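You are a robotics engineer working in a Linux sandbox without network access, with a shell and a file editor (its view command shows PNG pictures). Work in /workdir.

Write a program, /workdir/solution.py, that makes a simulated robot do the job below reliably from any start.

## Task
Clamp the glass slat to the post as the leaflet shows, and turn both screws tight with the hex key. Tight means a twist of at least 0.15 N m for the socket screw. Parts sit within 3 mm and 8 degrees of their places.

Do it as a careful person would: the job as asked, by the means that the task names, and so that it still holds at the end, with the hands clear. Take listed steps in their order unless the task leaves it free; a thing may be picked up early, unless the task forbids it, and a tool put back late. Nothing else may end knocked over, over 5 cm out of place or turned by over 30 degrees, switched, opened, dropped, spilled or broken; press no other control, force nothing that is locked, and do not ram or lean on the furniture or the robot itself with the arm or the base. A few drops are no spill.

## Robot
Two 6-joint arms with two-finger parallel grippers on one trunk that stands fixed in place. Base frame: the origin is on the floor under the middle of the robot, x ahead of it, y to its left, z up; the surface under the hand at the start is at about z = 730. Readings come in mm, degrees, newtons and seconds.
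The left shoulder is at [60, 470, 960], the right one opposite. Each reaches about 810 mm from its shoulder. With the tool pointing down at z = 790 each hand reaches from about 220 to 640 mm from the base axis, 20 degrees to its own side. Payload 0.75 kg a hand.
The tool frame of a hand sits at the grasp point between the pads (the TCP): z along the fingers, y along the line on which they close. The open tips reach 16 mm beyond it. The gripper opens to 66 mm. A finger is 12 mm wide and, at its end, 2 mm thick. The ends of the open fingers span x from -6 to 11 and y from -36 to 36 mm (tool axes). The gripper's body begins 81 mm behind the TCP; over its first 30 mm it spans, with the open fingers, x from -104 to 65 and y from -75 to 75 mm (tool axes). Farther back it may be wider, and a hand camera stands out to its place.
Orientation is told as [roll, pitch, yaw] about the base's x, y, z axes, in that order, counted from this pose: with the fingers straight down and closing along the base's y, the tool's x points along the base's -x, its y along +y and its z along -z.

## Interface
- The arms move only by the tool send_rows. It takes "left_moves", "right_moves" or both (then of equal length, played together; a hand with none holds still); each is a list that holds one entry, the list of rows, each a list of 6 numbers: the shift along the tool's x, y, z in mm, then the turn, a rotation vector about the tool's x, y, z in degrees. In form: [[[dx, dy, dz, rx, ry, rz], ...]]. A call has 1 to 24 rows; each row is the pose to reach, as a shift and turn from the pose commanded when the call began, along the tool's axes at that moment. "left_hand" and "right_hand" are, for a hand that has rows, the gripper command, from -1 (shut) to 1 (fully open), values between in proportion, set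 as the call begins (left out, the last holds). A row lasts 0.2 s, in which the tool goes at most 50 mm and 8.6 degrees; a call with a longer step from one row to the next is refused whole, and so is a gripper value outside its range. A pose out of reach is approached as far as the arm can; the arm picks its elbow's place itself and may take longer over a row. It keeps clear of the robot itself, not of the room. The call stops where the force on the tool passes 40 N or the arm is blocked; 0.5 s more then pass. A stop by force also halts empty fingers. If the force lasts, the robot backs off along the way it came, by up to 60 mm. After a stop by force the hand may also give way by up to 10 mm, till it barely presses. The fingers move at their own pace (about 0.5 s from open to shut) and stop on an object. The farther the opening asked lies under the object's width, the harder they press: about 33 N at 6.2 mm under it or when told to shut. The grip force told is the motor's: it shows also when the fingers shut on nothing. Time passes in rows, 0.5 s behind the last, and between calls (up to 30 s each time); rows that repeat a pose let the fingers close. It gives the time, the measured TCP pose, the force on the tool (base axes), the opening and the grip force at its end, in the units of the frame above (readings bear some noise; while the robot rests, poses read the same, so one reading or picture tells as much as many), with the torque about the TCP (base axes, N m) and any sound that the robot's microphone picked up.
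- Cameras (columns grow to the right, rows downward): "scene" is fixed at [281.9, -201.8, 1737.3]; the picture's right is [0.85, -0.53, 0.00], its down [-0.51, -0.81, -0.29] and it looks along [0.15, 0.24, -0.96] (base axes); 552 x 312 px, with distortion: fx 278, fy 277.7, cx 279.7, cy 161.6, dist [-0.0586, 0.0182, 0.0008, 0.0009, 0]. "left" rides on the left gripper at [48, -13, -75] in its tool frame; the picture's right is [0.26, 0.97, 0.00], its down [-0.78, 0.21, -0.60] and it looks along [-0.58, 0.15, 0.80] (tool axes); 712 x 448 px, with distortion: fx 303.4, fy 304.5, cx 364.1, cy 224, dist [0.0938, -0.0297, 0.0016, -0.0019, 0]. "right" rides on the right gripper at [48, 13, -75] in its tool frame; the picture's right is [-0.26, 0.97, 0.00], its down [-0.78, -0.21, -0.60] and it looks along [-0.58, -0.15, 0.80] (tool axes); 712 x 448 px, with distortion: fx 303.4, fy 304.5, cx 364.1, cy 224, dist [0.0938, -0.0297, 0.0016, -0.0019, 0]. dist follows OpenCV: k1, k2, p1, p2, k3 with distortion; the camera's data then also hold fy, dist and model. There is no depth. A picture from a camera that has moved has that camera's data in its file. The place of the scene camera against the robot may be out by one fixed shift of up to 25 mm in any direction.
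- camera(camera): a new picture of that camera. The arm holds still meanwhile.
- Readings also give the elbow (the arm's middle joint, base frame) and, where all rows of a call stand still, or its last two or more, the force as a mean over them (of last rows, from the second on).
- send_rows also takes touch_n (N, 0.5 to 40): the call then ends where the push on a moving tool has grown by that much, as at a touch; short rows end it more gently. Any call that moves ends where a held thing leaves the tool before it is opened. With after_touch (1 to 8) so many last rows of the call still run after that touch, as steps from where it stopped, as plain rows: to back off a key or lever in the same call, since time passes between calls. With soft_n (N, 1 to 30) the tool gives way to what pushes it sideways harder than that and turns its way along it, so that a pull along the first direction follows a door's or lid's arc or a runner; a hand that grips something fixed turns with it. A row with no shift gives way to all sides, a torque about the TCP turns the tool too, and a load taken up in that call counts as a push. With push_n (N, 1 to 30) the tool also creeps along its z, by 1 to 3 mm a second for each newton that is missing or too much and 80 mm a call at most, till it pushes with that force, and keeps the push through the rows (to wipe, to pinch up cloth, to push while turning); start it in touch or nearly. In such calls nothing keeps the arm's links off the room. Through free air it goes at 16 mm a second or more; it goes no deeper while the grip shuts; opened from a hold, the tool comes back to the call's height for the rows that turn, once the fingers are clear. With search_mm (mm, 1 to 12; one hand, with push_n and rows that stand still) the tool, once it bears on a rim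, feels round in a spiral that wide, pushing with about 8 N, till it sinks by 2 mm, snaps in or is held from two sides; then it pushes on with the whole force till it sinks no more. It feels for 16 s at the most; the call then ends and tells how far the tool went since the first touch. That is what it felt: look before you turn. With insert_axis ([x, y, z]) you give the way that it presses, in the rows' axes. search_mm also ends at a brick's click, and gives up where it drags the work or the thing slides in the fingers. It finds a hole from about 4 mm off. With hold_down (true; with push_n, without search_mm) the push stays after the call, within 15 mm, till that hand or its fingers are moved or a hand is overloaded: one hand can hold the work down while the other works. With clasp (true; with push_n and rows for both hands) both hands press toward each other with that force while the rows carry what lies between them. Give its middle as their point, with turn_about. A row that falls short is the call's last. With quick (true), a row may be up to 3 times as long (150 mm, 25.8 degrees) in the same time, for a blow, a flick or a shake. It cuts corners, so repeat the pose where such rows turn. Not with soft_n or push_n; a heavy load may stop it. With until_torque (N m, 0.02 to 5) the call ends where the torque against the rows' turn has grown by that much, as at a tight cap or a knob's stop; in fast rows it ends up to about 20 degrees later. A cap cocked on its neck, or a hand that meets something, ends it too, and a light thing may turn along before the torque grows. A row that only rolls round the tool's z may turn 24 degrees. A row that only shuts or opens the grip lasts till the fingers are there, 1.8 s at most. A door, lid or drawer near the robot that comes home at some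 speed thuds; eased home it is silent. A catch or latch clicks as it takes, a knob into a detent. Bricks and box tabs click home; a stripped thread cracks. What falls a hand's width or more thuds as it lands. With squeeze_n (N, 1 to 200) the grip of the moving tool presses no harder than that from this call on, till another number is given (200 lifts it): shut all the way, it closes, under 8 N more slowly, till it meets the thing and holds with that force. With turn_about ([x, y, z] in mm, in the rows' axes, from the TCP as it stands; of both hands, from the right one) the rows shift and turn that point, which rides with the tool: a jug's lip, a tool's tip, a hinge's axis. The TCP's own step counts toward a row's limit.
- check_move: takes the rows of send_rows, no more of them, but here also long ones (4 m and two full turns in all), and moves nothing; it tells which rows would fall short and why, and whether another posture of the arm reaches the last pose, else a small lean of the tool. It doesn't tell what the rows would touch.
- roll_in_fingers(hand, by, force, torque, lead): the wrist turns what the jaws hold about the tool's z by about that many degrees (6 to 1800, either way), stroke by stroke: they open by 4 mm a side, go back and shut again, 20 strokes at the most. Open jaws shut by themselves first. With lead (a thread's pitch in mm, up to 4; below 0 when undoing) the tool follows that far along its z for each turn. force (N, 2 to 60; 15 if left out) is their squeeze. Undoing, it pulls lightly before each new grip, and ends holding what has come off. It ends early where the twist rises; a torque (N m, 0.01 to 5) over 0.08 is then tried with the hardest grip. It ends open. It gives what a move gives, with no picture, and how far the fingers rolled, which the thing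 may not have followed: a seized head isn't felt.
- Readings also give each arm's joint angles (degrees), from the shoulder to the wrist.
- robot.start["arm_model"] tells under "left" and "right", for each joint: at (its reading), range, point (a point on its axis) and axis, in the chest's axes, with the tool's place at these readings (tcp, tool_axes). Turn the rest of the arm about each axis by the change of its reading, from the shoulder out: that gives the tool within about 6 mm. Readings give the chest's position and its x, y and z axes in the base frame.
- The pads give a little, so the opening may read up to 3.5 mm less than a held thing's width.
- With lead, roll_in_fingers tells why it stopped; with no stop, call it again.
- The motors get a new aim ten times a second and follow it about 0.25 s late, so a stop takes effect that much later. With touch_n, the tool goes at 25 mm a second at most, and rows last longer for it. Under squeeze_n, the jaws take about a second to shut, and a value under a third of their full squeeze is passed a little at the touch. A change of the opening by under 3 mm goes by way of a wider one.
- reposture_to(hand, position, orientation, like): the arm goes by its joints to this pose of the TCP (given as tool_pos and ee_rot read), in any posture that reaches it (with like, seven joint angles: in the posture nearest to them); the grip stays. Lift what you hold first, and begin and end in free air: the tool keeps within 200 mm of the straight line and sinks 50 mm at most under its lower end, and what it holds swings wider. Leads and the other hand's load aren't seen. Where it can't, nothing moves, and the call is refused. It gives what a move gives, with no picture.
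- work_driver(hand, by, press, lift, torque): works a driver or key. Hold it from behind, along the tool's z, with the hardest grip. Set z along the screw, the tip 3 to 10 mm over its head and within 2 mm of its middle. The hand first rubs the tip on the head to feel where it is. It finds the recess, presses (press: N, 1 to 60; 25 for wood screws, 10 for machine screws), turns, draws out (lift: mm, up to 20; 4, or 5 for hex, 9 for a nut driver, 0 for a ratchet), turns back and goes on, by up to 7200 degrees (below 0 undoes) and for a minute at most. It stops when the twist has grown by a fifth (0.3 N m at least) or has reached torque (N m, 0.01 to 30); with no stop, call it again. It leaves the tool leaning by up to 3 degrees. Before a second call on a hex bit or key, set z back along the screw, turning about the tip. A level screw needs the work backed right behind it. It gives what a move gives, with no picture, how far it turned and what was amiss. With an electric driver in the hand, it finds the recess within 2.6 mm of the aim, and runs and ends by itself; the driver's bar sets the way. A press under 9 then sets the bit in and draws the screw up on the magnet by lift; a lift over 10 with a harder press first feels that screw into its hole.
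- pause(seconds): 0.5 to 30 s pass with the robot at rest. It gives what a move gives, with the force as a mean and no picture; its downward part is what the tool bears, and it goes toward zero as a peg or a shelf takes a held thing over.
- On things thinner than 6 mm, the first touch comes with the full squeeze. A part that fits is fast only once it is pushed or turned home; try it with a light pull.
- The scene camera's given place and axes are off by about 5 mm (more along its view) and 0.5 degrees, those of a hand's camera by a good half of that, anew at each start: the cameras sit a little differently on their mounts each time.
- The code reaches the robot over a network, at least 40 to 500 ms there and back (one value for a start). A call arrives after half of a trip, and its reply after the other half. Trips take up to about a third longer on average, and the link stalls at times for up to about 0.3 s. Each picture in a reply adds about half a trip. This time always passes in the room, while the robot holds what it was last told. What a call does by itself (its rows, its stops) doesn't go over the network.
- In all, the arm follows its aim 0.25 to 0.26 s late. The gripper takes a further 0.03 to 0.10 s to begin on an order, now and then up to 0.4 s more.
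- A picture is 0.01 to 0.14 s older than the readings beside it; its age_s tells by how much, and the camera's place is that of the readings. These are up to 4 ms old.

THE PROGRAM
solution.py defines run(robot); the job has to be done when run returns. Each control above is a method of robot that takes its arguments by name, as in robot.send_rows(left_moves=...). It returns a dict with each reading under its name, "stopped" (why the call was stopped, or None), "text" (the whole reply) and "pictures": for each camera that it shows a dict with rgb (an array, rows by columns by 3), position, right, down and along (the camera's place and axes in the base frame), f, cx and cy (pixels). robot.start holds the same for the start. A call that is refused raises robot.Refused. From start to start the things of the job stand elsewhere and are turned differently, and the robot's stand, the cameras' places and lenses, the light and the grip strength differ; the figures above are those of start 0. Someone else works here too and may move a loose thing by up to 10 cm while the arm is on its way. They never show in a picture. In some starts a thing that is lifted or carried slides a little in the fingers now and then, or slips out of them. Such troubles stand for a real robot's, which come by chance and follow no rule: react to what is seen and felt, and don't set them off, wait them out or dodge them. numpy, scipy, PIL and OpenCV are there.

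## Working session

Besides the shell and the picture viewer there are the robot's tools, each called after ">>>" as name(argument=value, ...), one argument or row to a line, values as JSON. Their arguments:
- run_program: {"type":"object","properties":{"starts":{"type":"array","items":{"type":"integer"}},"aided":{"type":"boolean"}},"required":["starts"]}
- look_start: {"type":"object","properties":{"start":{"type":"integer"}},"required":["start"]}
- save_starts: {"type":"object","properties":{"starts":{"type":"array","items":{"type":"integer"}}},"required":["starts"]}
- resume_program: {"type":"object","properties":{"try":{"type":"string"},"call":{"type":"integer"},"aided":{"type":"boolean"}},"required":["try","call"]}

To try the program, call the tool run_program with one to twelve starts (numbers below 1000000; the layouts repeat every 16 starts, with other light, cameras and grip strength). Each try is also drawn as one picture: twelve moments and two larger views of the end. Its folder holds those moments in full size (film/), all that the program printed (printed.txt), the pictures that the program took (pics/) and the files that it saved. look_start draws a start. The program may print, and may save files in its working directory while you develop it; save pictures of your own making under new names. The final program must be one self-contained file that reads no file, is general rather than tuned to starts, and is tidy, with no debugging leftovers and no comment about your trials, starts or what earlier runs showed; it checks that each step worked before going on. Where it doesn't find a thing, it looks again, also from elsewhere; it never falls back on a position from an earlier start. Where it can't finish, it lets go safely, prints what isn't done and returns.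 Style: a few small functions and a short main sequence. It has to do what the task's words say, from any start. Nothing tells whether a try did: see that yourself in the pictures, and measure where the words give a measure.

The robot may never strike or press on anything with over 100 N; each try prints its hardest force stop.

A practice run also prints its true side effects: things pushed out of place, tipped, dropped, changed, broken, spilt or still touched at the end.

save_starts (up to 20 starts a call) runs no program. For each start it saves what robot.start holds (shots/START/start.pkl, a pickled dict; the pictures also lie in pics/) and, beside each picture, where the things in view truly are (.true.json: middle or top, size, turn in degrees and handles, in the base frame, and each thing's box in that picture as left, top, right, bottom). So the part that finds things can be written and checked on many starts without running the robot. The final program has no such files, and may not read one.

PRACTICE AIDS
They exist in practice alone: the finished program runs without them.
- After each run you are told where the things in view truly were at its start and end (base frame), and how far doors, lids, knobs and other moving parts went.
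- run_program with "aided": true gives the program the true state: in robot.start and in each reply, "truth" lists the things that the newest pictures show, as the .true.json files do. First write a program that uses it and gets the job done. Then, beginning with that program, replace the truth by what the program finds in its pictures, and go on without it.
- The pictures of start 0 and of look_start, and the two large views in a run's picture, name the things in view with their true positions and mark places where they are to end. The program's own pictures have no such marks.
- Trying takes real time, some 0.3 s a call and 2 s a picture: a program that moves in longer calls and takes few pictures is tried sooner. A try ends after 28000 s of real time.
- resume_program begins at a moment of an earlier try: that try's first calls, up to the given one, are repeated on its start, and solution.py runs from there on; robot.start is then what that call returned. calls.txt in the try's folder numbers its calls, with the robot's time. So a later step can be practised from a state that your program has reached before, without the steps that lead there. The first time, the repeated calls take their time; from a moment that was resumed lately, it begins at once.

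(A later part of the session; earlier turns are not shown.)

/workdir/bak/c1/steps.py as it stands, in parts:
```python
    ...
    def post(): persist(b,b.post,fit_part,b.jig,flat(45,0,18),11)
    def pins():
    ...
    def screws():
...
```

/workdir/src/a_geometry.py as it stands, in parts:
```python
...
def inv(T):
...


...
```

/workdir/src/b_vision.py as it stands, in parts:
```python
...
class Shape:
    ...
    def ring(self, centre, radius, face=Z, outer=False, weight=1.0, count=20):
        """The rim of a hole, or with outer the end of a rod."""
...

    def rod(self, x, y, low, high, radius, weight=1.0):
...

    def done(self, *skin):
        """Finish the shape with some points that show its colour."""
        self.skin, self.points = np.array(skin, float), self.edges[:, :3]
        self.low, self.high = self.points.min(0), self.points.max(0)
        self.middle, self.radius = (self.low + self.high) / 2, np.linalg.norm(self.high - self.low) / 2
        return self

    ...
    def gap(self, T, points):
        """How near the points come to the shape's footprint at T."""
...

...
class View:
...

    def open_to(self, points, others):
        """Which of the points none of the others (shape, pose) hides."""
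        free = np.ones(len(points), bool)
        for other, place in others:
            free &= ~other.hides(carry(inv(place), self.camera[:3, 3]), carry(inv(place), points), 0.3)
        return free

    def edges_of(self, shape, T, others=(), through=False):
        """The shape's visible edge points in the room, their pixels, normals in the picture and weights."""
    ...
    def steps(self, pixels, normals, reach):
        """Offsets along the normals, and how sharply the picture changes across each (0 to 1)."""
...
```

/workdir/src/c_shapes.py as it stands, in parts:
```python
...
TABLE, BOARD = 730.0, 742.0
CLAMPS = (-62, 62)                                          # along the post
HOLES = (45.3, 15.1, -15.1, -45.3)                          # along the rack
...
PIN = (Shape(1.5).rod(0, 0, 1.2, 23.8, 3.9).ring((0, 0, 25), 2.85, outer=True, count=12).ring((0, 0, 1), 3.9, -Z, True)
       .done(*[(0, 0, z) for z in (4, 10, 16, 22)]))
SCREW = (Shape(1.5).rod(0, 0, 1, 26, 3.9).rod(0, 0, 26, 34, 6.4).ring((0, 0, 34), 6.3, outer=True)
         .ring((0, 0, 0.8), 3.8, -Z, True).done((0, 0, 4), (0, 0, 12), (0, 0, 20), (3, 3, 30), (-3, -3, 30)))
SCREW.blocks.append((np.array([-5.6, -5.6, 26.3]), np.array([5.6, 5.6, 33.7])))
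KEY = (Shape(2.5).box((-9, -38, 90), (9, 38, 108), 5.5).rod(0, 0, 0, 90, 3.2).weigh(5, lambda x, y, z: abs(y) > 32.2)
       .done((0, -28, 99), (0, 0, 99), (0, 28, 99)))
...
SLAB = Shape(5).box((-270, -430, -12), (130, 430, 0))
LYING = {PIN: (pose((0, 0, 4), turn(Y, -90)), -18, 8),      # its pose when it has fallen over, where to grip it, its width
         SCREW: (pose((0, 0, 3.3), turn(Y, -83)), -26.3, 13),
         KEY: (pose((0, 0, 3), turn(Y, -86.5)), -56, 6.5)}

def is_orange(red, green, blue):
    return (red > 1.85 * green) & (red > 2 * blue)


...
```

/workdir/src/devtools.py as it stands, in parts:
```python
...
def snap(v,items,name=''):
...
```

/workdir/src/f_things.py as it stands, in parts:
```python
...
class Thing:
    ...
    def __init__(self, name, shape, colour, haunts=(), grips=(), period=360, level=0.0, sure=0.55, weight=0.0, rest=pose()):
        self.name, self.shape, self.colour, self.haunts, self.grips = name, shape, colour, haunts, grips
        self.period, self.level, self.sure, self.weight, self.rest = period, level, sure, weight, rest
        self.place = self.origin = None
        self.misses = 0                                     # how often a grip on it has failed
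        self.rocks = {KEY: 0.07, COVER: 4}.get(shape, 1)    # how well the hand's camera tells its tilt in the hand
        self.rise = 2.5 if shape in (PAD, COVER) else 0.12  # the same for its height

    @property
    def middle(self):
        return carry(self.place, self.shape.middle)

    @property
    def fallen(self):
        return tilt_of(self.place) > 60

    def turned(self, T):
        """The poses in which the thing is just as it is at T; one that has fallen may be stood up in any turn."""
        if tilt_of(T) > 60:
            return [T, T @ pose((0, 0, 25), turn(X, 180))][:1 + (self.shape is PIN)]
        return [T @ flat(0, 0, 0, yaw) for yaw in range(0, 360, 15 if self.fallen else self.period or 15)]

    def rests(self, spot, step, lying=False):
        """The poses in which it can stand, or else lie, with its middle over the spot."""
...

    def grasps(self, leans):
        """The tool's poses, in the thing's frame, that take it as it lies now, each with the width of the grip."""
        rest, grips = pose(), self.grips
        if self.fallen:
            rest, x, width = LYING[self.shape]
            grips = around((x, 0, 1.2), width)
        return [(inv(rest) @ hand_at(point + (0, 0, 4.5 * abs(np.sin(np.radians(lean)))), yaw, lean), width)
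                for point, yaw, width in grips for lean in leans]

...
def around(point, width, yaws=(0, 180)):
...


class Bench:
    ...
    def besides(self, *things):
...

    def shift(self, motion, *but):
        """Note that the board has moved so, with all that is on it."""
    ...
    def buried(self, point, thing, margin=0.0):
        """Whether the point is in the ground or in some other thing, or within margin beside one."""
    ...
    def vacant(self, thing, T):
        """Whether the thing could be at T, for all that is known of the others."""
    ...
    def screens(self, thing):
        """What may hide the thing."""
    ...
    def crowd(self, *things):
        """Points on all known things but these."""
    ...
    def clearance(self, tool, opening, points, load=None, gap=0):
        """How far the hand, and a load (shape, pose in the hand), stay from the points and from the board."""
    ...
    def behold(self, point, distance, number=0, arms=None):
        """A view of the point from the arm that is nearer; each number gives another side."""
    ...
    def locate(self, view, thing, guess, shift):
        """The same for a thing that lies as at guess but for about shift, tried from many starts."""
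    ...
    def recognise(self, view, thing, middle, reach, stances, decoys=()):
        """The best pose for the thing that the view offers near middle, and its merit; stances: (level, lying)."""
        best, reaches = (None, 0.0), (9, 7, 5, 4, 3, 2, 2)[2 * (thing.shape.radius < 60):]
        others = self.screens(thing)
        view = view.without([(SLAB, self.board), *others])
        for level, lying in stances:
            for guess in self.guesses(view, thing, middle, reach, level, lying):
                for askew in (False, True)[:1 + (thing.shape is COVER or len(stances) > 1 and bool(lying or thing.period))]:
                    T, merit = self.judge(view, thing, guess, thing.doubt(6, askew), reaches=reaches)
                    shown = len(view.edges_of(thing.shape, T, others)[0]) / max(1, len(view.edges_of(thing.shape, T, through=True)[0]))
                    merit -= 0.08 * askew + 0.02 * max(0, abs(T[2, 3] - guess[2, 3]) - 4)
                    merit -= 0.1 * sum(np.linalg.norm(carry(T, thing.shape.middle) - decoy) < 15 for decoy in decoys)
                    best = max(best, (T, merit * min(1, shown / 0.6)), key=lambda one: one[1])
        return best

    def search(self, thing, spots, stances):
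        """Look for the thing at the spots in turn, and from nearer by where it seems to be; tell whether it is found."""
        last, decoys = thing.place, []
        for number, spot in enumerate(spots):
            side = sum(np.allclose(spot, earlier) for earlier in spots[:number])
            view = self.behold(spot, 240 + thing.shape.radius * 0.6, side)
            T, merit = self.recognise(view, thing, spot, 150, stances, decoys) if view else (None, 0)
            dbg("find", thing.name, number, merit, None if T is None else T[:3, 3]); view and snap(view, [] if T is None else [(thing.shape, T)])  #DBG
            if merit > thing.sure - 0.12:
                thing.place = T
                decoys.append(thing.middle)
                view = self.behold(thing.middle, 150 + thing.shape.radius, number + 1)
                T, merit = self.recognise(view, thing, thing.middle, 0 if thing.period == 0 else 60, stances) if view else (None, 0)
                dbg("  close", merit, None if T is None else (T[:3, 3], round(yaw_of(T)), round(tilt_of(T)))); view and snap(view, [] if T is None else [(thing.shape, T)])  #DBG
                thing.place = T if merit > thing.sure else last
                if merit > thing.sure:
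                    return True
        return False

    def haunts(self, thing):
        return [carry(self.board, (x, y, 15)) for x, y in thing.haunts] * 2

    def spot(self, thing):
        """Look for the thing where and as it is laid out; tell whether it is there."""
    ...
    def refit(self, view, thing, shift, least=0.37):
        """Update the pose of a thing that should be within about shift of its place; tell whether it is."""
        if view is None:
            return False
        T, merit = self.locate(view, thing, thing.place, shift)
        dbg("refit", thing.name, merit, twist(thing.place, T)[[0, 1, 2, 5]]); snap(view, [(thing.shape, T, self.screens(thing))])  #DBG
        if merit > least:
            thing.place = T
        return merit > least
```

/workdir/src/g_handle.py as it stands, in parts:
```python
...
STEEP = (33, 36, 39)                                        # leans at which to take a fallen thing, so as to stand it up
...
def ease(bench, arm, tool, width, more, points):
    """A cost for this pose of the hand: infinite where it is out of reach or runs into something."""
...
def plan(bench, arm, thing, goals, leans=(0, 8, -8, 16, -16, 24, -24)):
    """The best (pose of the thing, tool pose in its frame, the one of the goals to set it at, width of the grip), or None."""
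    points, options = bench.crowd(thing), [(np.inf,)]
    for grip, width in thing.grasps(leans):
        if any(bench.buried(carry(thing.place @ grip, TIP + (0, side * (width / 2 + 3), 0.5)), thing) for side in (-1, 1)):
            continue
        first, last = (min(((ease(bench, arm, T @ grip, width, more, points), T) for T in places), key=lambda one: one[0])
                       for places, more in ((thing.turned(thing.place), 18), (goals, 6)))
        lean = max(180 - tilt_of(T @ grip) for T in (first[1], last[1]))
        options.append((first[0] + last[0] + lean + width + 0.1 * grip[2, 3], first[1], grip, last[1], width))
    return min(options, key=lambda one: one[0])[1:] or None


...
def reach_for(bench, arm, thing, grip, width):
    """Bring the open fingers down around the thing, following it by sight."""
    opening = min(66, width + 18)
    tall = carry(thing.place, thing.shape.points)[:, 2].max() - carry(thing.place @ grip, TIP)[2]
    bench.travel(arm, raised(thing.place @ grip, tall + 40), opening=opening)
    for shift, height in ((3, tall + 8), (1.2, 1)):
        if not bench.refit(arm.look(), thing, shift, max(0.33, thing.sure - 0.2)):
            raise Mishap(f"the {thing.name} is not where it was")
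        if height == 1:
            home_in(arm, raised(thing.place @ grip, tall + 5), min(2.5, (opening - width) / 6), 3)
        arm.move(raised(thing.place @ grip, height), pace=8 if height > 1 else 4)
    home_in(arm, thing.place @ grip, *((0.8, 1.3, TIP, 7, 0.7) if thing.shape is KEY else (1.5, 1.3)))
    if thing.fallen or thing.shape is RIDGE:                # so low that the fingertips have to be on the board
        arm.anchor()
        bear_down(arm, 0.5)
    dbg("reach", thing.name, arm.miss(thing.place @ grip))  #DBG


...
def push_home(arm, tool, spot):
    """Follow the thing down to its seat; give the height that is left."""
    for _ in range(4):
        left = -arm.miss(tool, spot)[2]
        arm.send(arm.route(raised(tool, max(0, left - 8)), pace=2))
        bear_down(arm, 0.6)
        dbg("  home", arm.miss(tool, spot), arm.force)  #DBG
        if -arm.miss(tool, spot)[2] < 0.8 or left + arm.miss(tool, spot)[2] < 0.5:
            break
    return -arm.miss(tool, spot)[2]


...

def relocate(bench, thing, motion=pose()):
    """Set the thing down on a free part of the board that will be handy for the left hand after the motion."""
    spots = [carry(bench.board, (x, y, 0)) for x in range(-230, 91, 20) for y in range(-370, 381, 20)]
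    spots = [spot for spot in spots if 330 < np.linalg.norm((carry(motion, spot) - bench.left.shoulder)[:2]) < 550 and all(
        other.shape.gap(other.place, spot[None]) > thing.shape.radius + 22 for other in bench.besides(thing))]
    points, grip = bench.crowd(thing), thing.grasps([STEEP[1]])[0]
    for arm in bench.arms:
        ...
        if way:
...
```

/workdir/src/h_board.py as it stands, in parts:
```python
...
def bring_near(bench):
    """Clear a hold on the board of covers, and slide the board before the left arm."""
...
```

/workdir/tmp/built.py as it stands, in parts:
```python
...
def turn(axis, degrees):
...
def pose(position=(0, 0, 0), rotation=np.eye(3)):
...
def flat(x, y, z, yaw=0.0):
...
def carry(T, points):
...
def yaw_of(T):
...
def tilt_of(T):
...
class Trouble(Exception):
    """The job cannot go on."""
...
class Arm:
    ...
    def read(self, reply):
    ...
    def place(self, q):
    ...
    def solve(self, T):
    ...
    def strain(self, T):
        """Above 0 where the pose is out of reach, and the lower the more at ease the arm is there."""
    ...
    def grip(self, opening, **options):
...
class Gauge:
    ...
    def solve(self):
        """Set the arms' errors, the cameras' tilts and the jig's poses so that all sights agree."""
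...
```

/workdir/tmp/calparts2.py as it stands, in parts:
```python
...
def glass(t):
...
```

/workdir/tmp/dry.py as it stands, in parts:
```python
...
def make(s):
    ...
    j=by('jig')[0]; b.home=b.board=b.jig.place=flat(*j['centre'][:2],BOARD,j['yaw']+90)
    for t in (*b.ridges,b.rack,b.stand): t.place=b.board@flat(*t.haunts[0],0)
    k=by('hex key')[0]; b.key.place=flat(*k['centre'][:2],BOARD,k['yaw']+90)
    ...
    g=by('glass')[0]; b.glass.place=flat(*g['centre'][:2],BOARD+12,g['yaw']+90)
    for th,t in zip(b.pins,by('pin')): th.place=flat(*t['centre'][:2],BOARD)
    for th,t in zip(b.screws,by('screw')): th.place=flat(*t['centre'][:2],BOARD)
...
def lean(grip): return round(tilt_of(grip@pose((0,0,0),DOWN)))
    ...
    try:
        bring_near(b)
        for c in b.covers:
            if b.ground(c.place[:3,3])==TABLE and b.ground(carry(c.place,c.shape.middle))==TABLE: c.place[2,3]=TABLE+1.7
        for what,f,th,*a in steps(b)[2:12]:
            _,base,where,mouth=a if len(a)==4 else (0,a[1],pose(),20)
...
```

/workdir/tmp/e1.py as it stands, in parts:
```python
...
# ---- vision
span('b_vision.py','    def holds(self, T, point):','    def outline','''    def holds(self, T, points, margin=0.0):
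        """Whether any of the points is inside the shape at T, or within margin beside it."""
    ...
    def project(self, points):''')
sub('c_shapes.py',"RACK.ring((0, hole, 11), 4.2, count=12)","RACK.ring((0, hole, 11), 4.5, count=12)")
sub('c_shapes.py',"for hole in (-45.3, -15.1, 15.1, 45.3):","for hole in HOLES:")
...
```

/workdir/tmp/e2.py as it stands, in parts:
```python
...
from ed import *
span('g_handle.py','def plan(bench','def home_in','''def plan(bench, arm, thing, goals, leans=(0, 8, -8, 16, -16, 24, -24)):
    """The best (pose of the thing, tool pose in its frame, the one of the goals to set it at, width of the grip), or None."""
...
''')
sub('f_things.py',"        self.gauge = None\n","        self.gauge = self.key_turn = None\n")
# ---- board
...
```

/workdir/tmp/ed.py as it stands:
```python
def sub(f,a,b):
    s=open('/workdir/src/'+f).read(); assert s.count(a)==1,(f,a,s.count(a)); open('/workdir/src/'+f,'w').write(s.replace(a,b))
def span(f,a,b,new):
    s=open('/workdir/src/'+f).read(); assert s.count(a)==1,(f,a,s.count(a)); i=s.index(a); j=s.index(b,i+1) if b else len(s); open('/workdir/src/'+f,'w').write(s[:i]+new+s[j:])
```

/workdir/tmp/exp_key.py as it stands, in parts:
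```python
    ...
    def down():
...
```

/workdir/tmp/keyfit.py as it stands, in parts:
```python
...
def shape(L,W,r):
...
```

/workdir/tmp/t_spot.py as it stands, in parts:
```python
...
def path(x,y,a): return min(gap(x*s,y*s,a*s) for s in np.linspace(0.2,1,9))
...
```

View /workdir/tmp/a.png

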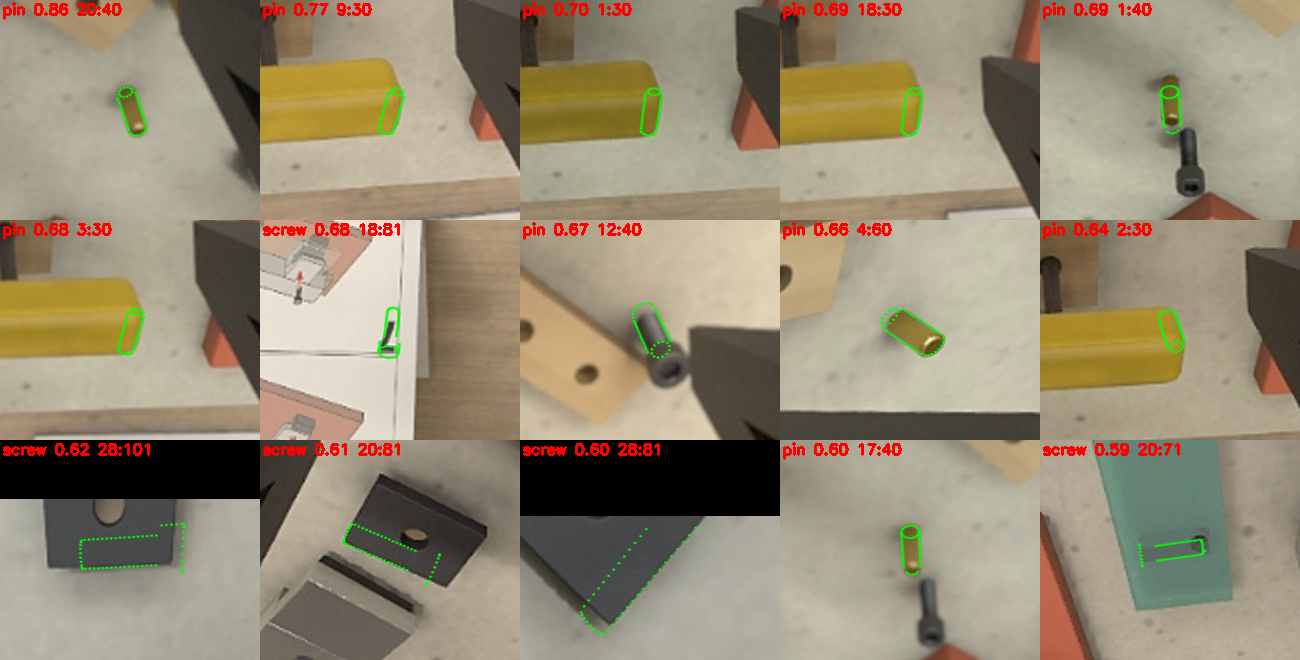

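```bash
cd /workdir; python3 - <<'E'
import sys; sys.path.insert(0,'/workdir/tmp')
from ed import *
sub('b_vision.py',"def open_to(self, points, others):","def open_to(self, points, others, margin=0.3):")
sub('b_vision.py',"carry(inv(place), points), 0.3)","carry(inv(place), points), np.array([margin, margin, 0.3]))")
sub('c_shapes.py',"SCREW.blocks.append((np.array([-5.6, -5.6, 26.3]), np.array([5.6, 5.6, 33.7])))\n","")
sub('c_shapes.py',"""       .done(*[(0, 0, z) for z in (4, 10, 16, 22)]))""","""       .core(2.6, 1.5, 24.5).done(*[(0, 0, z) for z in (4, 10, 16, 22)]))""")
sub('c_shapes.py',""".ring((0, 0, 0.8), 3.8, -Z, True).done((0, 0, 4)""",""".ring((0, 0, 0.8), 3.8, -Z, True).core(2.6, 1.5, 26.3).core(5.6, 26.3, 33.7)
         .done((0, 0, 4)""")
sub('b_vision.py','''    def done(self''','''    def core(self, half, low, high):
        """A block without edges, inside a rod."""
        self.blocks.append((np.array([-half, -half, low]), np.array([half, half, high])))
        return self

    def done(self''')
sub('f_things.py',"shown = len(view.edges_of(thing.shape, T, others)[0]) / max(1, len(view.edges_of(thing.shape, T, through=True)[0]))",
"""shown = view.open_to(view.edges_of(thing.shape, T)[0], others, 3).sum()
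                    shown /= max(1, len(view.edges_of(thing.shape, T, through=True)[0]))""")
span('f_things.py','''            view = self.behold(spot, 240''','    def haunts','''            far = self.behold(spot, 240 + thing.shape.radius * 0.6, side)
            T, merit = self.recognise(far, thing, spot, 150, stances, decoys)
            dbg("find", thing.name, number, merit, None if T is None else T[:3, 3]); far and snap(far, [] if T is None else [(thing.shape, T)])  #DBG
            if merit > thing.sure - 0.12:
                thing.place = T
                decoys.append(thing.middle)
                near = self.behold(thing.middle, 150 + thing.shape.radius, side + 1 + number % 2)
                T, merit = self.recognise(near, thing, thing.middle, 0 if thing.period == 0 else 60, stances)
                dbg("  close", merit, None if T is None else (T[:3, 3], round(yaw_of(T)), round(tilt_of(T)), self.locate(far, thing, T, 2)[1])); near and snap(near, [] if T is None else [(thing.shape, T)])  #DBG
                if merit > thing.sure and self.locate(far, thing, T, 2)[1] > thing.sure - 0.15:
                    thing.place = T
                    return True
                thing.place = last
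        return False

''')
sub('f_things.py','''        others = self.screens(thing)
''','''        if view is None:
            return best
        others = self.screens(thing)
''')
s=open('tmp/dry.py').read()
s=s.replace("for t in (*b.ridges,b.rack,b.stand):","for t in (*b.ridges,b.rack,b.stand,b.rests):").replace("        bring_near(b)\n","""        for sc,h in zip(b.screws,HOLES):
            way=plan(b,b.right,sc,sc.turned(b.rack.place@flat(0,h,0))); out.append('stow:%s'%(way and lean(way[1])))
            if way: sc.place=way[2]
        bring_near(b)
""").replace("steps(b)[2:12]","steps(b)[4:14]")
open('tmp/dry.py','w').write(s)
E
(python3 tmp/dry.py 0 1 2 3 4 5 6 7 & python3 tmp/dry.py 8 9 10 11 12 13 14 15 > tmp/o2.txt; wait; cat tmp/o2.txt)
cat > tmp/dry2.py <<'E'
"""fallen things at random places, after the slide: can they be stood up?"""
import sys,time; sys.path[:0]=['/workdir/tmp','/workdir/src']
from dry import *
out=[]
def take(b,arm,th,grip,w,*a): out.append(f'{arm.side[0]}{180-tilt_of(th.place@grip):.0f}'); arm.cargo=th
def set_down(b,arm,goal): arm.cargo.place=goal; arm.cargo=None
g_handle.take=take; g_handle.set_down=set_down
rng=np.random.default_rng(1); kind=sys.argv[1]
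for trial in range(16):
    b=make(1); b.shift(flat(502,365,BOARD)@inv(b.jig.place)); b.post.place=b.jig.place@flat(45,0,18); P=b.post.place; y=CLAMPS[trial%2]
    if kind!='pin':
        for t,yy in zip(b.pins,CLAMPS): t.place=P@flat(-62,yy,2.5)
        for t,yy in zip(b.pads,CLAMPS): t.place=P@flat(-62,yy,10)
        for t,yy in zip(b.covers,CLAMPS): t.place=P@flat(-33,yy,20)
        b.glass.place=P@flat(-76.5,0,16); b.screws[0].place=P@flat(-33,-y,15)
    th,goal={'pin':(b.pins[0],P@flat(-62,y,2.5)),'screw':(b.screws[1],P@flat(-33,y,20)),'key':(b.key,b.stand.place)}[kind]
    while True:
        p=carry(b.board,(rng.uniform(-240,60),rng.uniform(-350,100),0)); p[2]=BOARD+18*b.buried(p+Z,th); T=th.rests(p,15,True)[rng.integers(24)]
        if b.vacant(th,T) and not any(b.buried(q+2*Z,th,2) for q in carry(T,th.shape.points[::5])): break
    th.place=T; out.clear(); t0=time.time()
    try:
        for k in range(3):
            way=plan(b,b.left,th,th.turned(goal),STEEP)
            if way: q=b.left.solve(way[2]@way[1]); out.append(f'OK{180-tilt_of(way[0]@way[1]):.0f} q{b.left.solve(way[0]@way[1])[3:]}{q[3:]}'); break
            relocate(b,th)
    except Trouble as e: out.append('TROUBLE')
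    print(kind,carry(inv(b.board),p),*out,round(time.time()-t0),flush=True)
E
(python3 tmp/dry2.py pin & python3 tmp/dry2.py screw > tmp/o2.txt; wait; cat tmp/o2.txt; python3 tmp/dry2.py key)
```

```text
0 stow:0 stow:0 l:0 r:0 jig[502. 365.] pad:16 cover:8 cover:8 key l:0 r:0 jig[533.  10.] 2.3
1 stow:0 stow:0 l:0 r:0 jig[502. 365.] cover:16 cover:8 key l:0 r:0 jig[533. -40.] 2.3
2 stow:0 stow:0 l:0 r:0 jig[502. 365.] cover:8 cover:8 key l:0 r:0 jig[533. -40.] 2.5
3 stow:0 stow:0 l:0 r:0 jig[502. 365.] take(l,cover,[740. 285.],lean 28 w44) ->[347. 244.] cover:8 take(l,cover,[471. 750.],lean 8 w44) ->[574. 595.] cover:24 key l:0 r:0 jig[583.  10.] 13.7
4 stow:0 stow:0 l:10 r:0 jig[502. 365.] cover:8 cover:16 key l:0 r:0 jig[583. -90.] 2.7
5 stow:0 stow:0 l:0 r:0 jig[502. 365.] cover:8 cover:8 key l:0 r:0 jig[583.  10.] 2.9
6 stow:0 stow:0 l:0 r:10 jig[502. 365.] cover:8 cover:8 key l:0 r:0 jig[583.  60.] 2.8
7 stow:0 stow:0 l:0 r:0 jig[502. 365.] cover:8 cover:8 key l:0 r:0 jig[533. -40.] 2.3
8 stow:0 stow:0 l:0 r:0 jig[502. 365.] pin:8 TROUBLE no grip serves to move the pin 1.2
9 stow:0 stow:0 l:0 r:0 jig[502. 365.] TROUBLE no grip serves to move the pin 1.4
10 stow:0 stow:0 l:0 r:0 jig[502. 365.] pin:8 cover:8 cover:8 key l:0 r:0 jig[533. -40.] 2.2
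11 stow:0 stow:0 l:0 r:0 jig[502. 365.] cover:8 cover:8 key l:0 r:0 jig[583. -90.] 2.8
12 stow:0 stow:0 l:0 r:0 jig[502. 365.] pin:8 take(l,cover,[700. 209.],lean 44 w44) ->[337. 226.] cover:8 cover:24 key l:0 r:0 jig[583. -90.] 8.6
13 stow:0 stow:0 l:0 r:0 jig[502. 365.] cover:8 cover:24 key l:0 r:0 jig[583. -40.] 2.8
14 stow:0 stow:0 l:0 r:0 jig[502. 365.] cover:8 cover:8 key l:0 r:0 jig[583.  10.] 3.2
15 stow:0 stow:0 l:0 r:0 jig[502. 365.] TROUBLE no grip serves to move the pin 1.3
pin [  45. -210.    0.] l12 l0 l0 3
pin [-113.   22.    0.] l0 l0 l0 3
pin [ -75. -338.    0.] l0 l0 l0 3
pin [ -14. -108.   18.] l0 l0 l0 3
pin [  -3. -214.    0.] l24 l0 l0 4
pin [-104. -290.    0.] l16 l0 l0 4
pin [ -15. -224.    0.] TROUBLE 2
pin [ -23. -106.   18.] l0 l0 l0 3
pin [-192.   86.    0.] l0 l0 l0 4
pin [ -85. -298.    0.] l16 l0 l0 3
pin [  35. -332.    0.] r36 l0 l0 4
pin [-102. -322.    0.] l0 l0 l0 3
pin [-162.   28.    0.] l0 l0 l0 3
pin [-196.   19.    0.] l0 l0 l0 3
pin [-35.   4.  18.] l0 l0 l0 3
pin [-216.   35.    0.] l0 l0 l0 4
screw [  45. -210.    0.] l16 OK39 q[  41.   72. -115.][56. 56. 60.] 1
screw [-113.   22.    0.] OK33 q[  33.   58. -146.][-50.  74. -49.] 0
screw [ -75. -338.    0.] l4 OK39 q[  43.   57. -146.][56. 56. 60.] 1
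screw [ -14. -108.   18.] TROUBLE 2
screw [-104. -290.    0.] l16 OK39 q[  41.   72. -115.][56. 56. 60.] 1
screw [ -23. -106.   18.] TROUBLE 2
screw [-192.   86.    0.] OK39 q[  42.   52. -158.][56. 56. 60.] 0
screw [ -85. -298.    0.] l20 OK39 q[  43.   57. -146.][-26. 103. -37.] 1
screw [  35. -332.    0.] r40 OK36 q[-59.  30.  97.][60. 58. 56.] 2
screw [-102. -322.    0.] l4 OK36 q[-62.  30. 102.][-48.  72. -50.] 2
screw [-162.   28.    0.] l0 OK39 q[-33.  80. 134.][56. 56. 60.] 2
screw [-196.   19.    0.] OK39 q[-62.  44. 160.][-26. 103. -37.] 0
screw [-35.   4.  18.] TROUBLE 2
screw [-216.   35.    0.] OK39 q[-36.  54. 160.][-26. 103. -37.] 0
screw [  23. -138.   18.] TROUBLE 2
screw [-158. -347.    0.] l0 OK36 q[-59.  30.  97.][-48.  72. -50.] 1
key [ -75. -338.    0.] l4 OK36 q[  24.   69. -155.][50. 83. 65.] 1
key [-104. -290.    0.] l0 OK33 q[-17.  70. 160.][60. 69. 63.] 1
key [ -15. -224.    0.] TROUBLE 2
key [-192.   86.    0.] OK39 q[  43.   52. -159.][47. 82. 66.] 0
key [ -85. -298.    0.] l0 OK33 q[-17.  70. 160.][60. 69. 63.] 1
key [  35. -332.    0.] TROUBLE 1
key [-102. -322.    0.] l0 OK33 q[-17.  70. 160.][60. 69. 63.] 1
key [-48.  34.  18.] TROUBLE 1
key [-162.   28.    0.] l0 l0 l0 2
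key [-196.   19.    0.] OK39 q[-64.  44. 160.][47. 82. 66.] 0
key [-216.   35.    0.] OK39 q[-37.  54. 160.][47. 82. 66.] 0
key [-155. -253.    0.] OK39 q[-54.  51. 126.][47. 82. 66.] 0
key [-195. -133.    0.] l0 OK33 q[-17.  70. 160.][60. 69. 63.] 1
key [-233.  -47.    0.] l4 OK33 q[-17.  70. 160.][60. 69. 63.] 1
key [ -42. -240.    0.] TROUBLE 1
key [-176.   24.    0.] OK39 q[-61.  45. 157.][47. 82. 66.] 0
```

```bash
cd /workdir; python3 - <<'E'
import sys; sys.path.insert(0,'/workdir/tmp')
from ed import *
sub('g_handle.py',"""        lean = max(180 - tilt_of(T @ grip) for T in (first[1], last[1]))
""","""        lean = 180 - tilt_of(last[1] @ grip)
""")
E
cat > tmp/q.py <<'E'
import sys; sys.path[:0]=['/workdir/tmp','/workdir/src']
from dry import *
for s in (8,9,15):
    b=make(s)
    for sc,h in zip(b.screws,HOLES): sc.place=b.rack.place@flat(0,h,0)
    b.shift(flat(502,365,BOARD)@inv(b.jig.place))
    for p in b.pins:
        g,w=p.grasps([0])[0]
        print(s,carry(inv(b.board),p.place[:3,3]),[b.buried(carry(p.place@g,TIP+(0,k*7,.5)),p) for k in(-1,1)],b.left.strain(p.place@g),[round(b.clearance(T@g,26,b.crowd(p),gap=8)) for T in p.turned(p.place)][:12])
b=make(1); b.shift(flat(502,365,BOARD)@inv(b.jig.place)); b.post.place=b.jig.place@flat(45,0,18); p=b.pins[0]; p.place=p.rests((300,300,742),30,True)[0]
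for y in CLAMPS:
  for g,w in p.grasps([39,36])[:2]:
    print(y,[(round(yaw_of(T)),round(b.left.strain(T@g)),round(b.clearance(T@g,14,b.crowd(p),gap=8),1)) for T in p.turned(b.post.place@flat(-62,y,2.5)) if b.left.strain(T@g)<15])
E
python3 tmp/q.py | sed 's/np.float64//g'
```

```text
8 [ -64. -213.    0.] [False, False] -75.3496709265882 [6, 1, -6, -9, -7, -3, -3, -5, -13, -19, -22, -22]
8 [0. 0. 0.] [True, True] -63.3391490076001 [35, 34, 40, 41, 39, 31, 35, 31, 39, 41, 40, 34]
9 [-105. -177.    0.] [False, False] -58.9554130968875 [6, 6, 6, 18, 24, 24, 16, 6, 17, 21, 25, 23]
9 [0. 0. 0.] [True, True] -63.3391490076001 [35, 34, 40, 41, 39, 31, 35, 31, 39, 41, 40, 34]
15 [-128. -348.    0.] [False, False] -38.91406635134899 [7, 20, 25, 20, 7, 12, 39, 32, 38, 47, 39, 29]
15 [0. 0. 0.] [True, True] -63.3391490076001 [35, 34, 40, 41, 39, 31, 35, 31, 39, 41, 40, 34]
-62 [(15, 11, (-7.6)), (30, -13, (-13.5)), (45, -43, (-28.6)), (60, -41, (-28.5)), (75, -33, (-27.4)), (90, -22, (-28.1)), (105, -7, (-12.8)), (120, 15, (-9.3)), (-150, -4, (-12.7)), (-135, -20, (-11.5)), (-120, -31, (-11.4)), (-105, -40, (-31.4)), (-90, -46, (-43.3)), (-75, -17, (-44.6)), (-60, 8, (-10.9))]
-62 [(30, -7, (-16.0)), (45, -37, (-33.1)), (60, -39, (-33.4)), (75, -31, (-33.8)), (90, -19, (-31.1)), (105, -4, (-17.7)), (-150, -1, (-18.5)), (-135, -18, (-17.4)), (-120, -29, (-17.2)), (-105, -38, (-31.4)), (-90, -41, (-40.6)), (-75, -11, (-42.9)), (-60, 15, (-11.7))]
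62 [(15, 7, (-7.9)), (30, -10, (-7.8)), (45, -29, (-6.7)), (60, -49, (-5.4)), (75, -42, (-1.9)), (90, -33, (-3.1)), (105, -21, (-3.1)), (120, -6, (-2.8)), (-135, -1, (0.4)), (-120, -18, (-9.3)), (-105, -30, (-12.8)), (-90, -40, (-28.1)), (-75, -48, (-27.4)), (-60, -34, (-28.5)), (-45, -14, (-28.6)), (-30, 4, (-13.5))]
62 [(30, -2, (-9.8)), (45, -23, (-9.2)), (60, -45, (-7.2)), (75, -40, (-7.3)), (90, -31, (-8.3)), (105, -19, (-8.3)), (120, -3, (-8.3)), (-135, 1, (-4.7)), (-120, -16, (-14.0)), (-105, -29, (-17.7)), (-90, -38, (-31.1)), (-75, -46, (-33.8)), (-60, -28, (-33.4)), (-45, -6, (-33.1)), (-30, 14, (-16.0))]
```

```bash
cd /workdir; python3 - <<'E'
import sys; sys.path.insert(0,'/workdir/tmp')
from ed import *
span('c_shapes.py','LYING = {','def is_orange','''LYING = {PIN: (pose((0, 0, 4), turn(Y, -90)), [(-18, 0, 8), (-12.5, 0, 8)]),       # fallen over: pose, grips (x, yaw, width)
         SCREW: (pose((0, 0, 3.3), turn(Y, -83)), [(-26.3, 0, 13), (-13, 0, 8)]),
         KEY: (pose((0, 0, 3), turn(Y, -86.5)), [(-56, 0, 6.5), (-99, 90, 18)])}


''')
sub('f_things.py','''            rest, x, width = LYING[self.shape]
            grips = around((x, 0, 1.2), width)
''','''            rest, grips = LYING[self.shape]
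            grips = [grip for x, yaw, width in grips for grip in around((x, 0, 1.2), width, (yaw, yaw + 180))]
''')
sub('f_things.py','''    def turned(self, T):''','''    @property
    def slack(self):
        """How much wider than the thing the fingers come down."""
        return 11 if self.fallen else 18

    def turned(self, T):''')
sub('g_handle.py',"((thing.turned(thing.place), 18), (goals, 6))","((thing.turned(thing.place), thing.slack), (goals, 6))")
sub('g_handle.py',"opening = min(66, width + 18)","opening = min(66, width + thing.slack)")
sub('g_handle.py',"""        options.append((first[0] + last[0] + lean + width + 0.1 * grip[2, 3], first[1], grip, last[1], width))
""","""        if lean < 60:
            options.append((first[0] + last[0] + lean + number / 10, first[1], grip, last[1], width))
""")
sub('g_handle.py',"    for grip, width in thing.grasps(leans):\n","    for number, (grip, width) in enumerate(thing.grasps(leans)):\n")
span('g_handle.py','def relocate(',None,'''def free_places(bench, arm, thing, motion):
    """Poses for the thing on a free part of the board that will be handy for the left hand after the motion."""
    spots = [carry(bench.board, (x, y, 0)) for x in range(-230, 91, 20) for y in range(-370, 381, 20)]
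    spots = [spot for spot in spots if 330 < np.linalg.norm((carry(motion, spot) - bench.left.shoulder)[:2]) < 550 and all(
        other.shape.gap(other.place, spot[None]) > min(60, thing.shape.radius) + 22 for other in bench.besides(thing))]
    spots.sort(key=lambda spot: np.linalg.norm(spot - thing.middle) + np.linalg.norm(spot - arm.shoulder))
    if not thing.fallen:
        return [T for spot in spots[:9:2] for T in thing.rests(spot, 30)]
    points, (grip, width) = bench.crowd(thing), thing.grasps([STEEP[1]])[0]         # a leaning hand has to take it from there
    costs = [(ease(bench, bench.left, T @ grip, width, 40, points), T) for spot in spots[:150:3] for T in thing.rests(spot, 30, True)]
    return [T for cost, T in sorted(costs, key=lambda one: one[0])[:12] if cost < np.inf]


def relocate(bench, thing, motion=pose()):
    """Move the thing to where it is easier to take; a fallen pin is stood on top of the post if it can be."""
    for arm, stand_up in [(bench.left, True)] * (thing.fallen and thing.shape is PIN) + [(arm, False) for arm in bench.arms]:
        if stand_up:
            goals, leans = [T for y in (90, 0) for T in thing.turned(bench.post.place @ flat(0, y, 40))], STEEP
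        else:
            goals, leans = free_places(bench, arm, thing, motion), range(-48, 49, 4)
        way = goals and plan(bench, arm, thing, goals, leans)
        if way:
            thing.place, grip, goal, width = way
            take(bench, arm, thing, grip, width)
            return set_down(bench, arm, goal)
    raise Trouble(f"no grip serves to move the {thing.name}")
''')
s=open('tmp/dry.py').read(); s=s.replace("by('pin')","by('safety pin')"); open('tmp/dry.py','w').write(s)
s=open('tmp/dry2.py').read(); s=s.replace("th.turned(goal),STEEP)","th.turned(goal),*[STEEP]*int(th.fallen))").replace("range(3)","range(4)"); open('tmp/dry2.py','w').write(s)
E
grep -n "lean + width\|number / 10" src/g_handle.py;  (python3 tmp/dry2.py pin & python3 tmp/dry2.py screw > tmp/o2.txt; wait; grep -v OK tmp/o2.txt; python3 tmp/dry2.py key | grep -v OK)
```

```text
29:            options.append((first[0] + last[0] + lean + number / 10, first[1], grip, last[1], width))
pin [  45. -210.    0.] l12 l36 OK0 q[-0. 62. -2.][-0. 53. -6.] 3
pin [-113.   22.    0.] l33 OK0 q[-0. 62. -2.][-0. 49. -6.] 1
pin [ -75. -338.    0.] l0 l36 OK0 q[-0. 62. -2.][-0. 53. -6.] 3
pin [ -14. -108.   18.] l0 l36 OK0 q[-0. 62. -2.][-0. 49. -6.] 4
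pin [  -3. -214.    0.] l24 l36 OK0 q[-0. 62. -2.][-0. 53. -6.] 4
pin [-104. -290.    0.] l16 l39 OK0 q[-0. 62. -2.][-0. 49. -6.] 4
pin [ -15. -224.    0.] TROUBLE 4
pin [ -23. -106.   18.] l0 l39 OK0 q[-0. 62. -2.][-0. 49. -6.] 4
pin [-192.   86.    0.] l39 OK0 q[-0. 62. -2.][-0. 53. -6.] 1
pin [ -85. -298.    0.] l16 l39 OK0 q[-0. 62. -2.][-0. 49. -6.] 4
pin [  35. -332.    0.] r36 l39 OK0 q[-0. 62. -2.][-0. 53. -6.] 6
pin [-102. -322.    0.] l33 OK0 q[-0. 62. -2.][-0. 49. -6.] 1
pin [-162.   28.    0.] l0 l36 OK0 q[-0. 62. -2.][-0. 53. -6.] 4
pin [-196.   19.    0.] l39 OK0 q[-0. 62. -2.][-0. 49. -6.] 1
pin [-35.   4.  18.] l33 OK0 q[-0. 62. -2.][-0. 53. -6.] 1
pin [-216.   35.    0.] l39 OK0 q[-0. 62. -2.][-0. 49. -6.] 1
screw [ -14. -108.   18.] TROUBLE 3
screw [ -23. -106.   18.] TROUBLE 3
screw [  23. -138.   18.] TROUBLE 3
key [ -15. -224.    0.] TROUBLE 2
key [-48.  34.  18.] TROUBLE 2
```

```bash
cd /workdir; ls; wc -l src/*.py; cat solution.py; cat tmp/steps.py
```

```text
bak
pics
runs
shots
solution.py
src
start0
tmp
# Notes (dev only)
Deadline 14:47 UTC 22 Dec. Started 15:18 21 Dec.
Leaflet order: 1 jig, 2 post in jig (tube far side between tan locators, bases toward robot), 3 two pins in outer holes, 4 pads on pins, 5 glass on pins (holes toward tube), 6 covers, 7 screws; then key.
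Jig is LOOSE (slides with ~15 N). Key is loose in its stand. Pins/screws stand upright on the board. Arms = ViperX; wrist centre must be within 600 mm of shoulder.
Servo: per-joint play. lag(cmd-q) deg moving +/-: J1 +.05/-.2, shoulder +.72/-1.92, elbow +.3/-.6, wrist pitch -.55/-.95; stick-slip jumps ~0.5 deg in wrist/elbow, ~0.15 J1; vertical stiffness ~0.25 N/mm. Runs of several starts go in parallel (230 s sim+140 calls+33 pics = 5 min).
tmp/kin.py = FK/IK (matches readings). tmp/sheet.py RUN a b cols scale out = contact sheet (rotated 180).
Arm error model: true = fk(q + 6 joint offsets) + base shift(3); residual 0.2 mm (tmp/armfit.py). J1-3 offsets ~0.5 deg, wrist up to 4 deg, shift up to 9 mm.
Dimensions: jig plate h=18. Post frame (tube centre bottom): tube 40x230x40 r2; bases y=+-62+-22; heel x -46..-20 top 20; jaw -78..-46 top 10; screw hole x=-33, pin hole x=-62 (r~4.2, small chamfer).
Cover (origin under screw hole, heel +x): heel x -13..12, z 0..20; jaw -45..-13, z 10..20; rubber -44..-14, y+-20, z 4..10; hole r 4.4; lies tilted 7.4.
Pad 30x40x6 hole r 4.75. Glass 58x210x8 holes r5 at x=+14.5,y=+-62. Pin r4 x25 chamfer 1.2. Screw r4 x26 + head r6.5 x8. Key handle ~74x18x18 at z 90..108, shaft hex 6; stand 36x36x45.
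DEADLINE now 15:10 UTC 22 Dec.
Lag model (deg): -a*lever/100 + (b + c*lever/100)*sign; a=[0,.3,.13,.68,.27,0] b=[.18,.11,.53,.16,.3,.24] c=[0,.22,0..]. Landing scatter 0.5 mm (vertical moves) to 1.3 mm. Force reading = contact + sign-of-motion friction (radial +-8 N), z is clean.
   61 src/a_geometry.py
  293 src/b_vision.py
  100 src/c_shapes.py
  212 src/d_arm.py
   15 src/devtools.py
  101 src/e_bench.py
  284 src/f_things.py
  295 src/g_handle.py
  132 src/h_board.py
  238 src/i_job.py
 1731 total
import sys; sys.path[:0]=['/workdir/tmp','/workdir/src']
from steps import *
def run(robot): go(robot)
import sys,time,glob,traceback; sys.path[:0]=['/workdir/tmp','/workdir/src']
from i_job import *
from logrobot import Log
NAMES='found stow1 stow2 slid post pin1 pins pad1 pads glass cover1 covers screw1 screws tight home'.split()
def refresh(b):
    """give a pickled bench the current definitions of its things"""
    import f_things
    keep=f_things.Arm
    arms=iter(b.arms); f_things.Arm=lambda *a:next(arms)
    new=Bench(b.robot); f_things.Arm=keep
    olds=b.things
    news=[t for t in new.things if len(olds)==len(new.things) or t is not new.rests]; new.rests.place=b.board
    for old,t in zip(olds,news): t.place=old.place; t.origin=getattr(old,'origin',None)
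    new.gauge=getattr(b,'gauge',None); new.key_turn=getattr(b,'key_turn',0)
    new.board=b.board; new.home=b.home
    for k,v in b.__dict__.items(): new.__dict__.setdefault(k,v)
    b.__dict__=new.__dict__
    for a in b.arms:
        if not hasattr(a,'cargo'): a.cargo,a.held,a.span=None,None,0; a.load=a.load*Z
        if a.cargo: a.cargo=news[olds.index(a.cargo)]
def inject(drops):
    """practice only: open the hand on the way, to try the recovery"""
    import g_handle,i_job,os
    start=int(os.getcwd().split('start')[-1].split('_')[0]) if 'start' in os.getcwd() else 0
    todo=list(drops.get(start,())); rng=np.random.default_rng(start); orig=g_handle.present
    def present(bench,arm,base,where,*a):
        if arm.cargo.name in todo and arm is bench.left:
            todo.remove(arm.cargo.name); goal=base.place@flat(0,0,45)@where@inv(arm.held); mid=arm.tool
            mid[:2,3]+=rng.uniform(.1,1)*(goal-mid)[:2,3]; mid[2,3]=max(mid[2,3],min(goal[2,3],mid[2,3]+70))
            bench.hop(arm,mid); arm.grip(min(66,arm.width+14)); arm.grip(0); raise Mishap('test drop of '+arm.cargo.name)
        return orig(bench,arm,base,where,*a)
    g_handle.present=i_job.present=present
def crash(): dbg('CRASH',' '.join(l.strip().split('/')[-1].replace('", line','') for l in traceback.format_exc().split('\n') if 'File' in l)[-250:],traceback.format_exc().split('\n')[-2])
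def go(robot,state=None,until=None,steps=steps,drops={},more=0):
    try:
        inject(drops)
        if state:
            path=glob.glob('/workdir/runs/'+state+'.pkl')[0]; n,done=path[:-4].split('_')[-2:]
            robot=Log(robot,int(n)); b=robot.load(path); refresh(b); first=NAMES.index(done)+1
        else: robot=Log(robot); b=Bench(robot); first=0
        for name,(what,f,*args) in list(zip(NAMES,steps(b)))[first:]:
            try: f(b,*args)
            except Exception:
                if more==0 or name in('found','slid','post') or robot.calls>850: raise
                more-=1; crash(); empty_hands(b)
            mark(name,b)
            if name==until or robot.calls>1100: break
    except Exception: crash()
    dbg('cpu',time.process_time())
```

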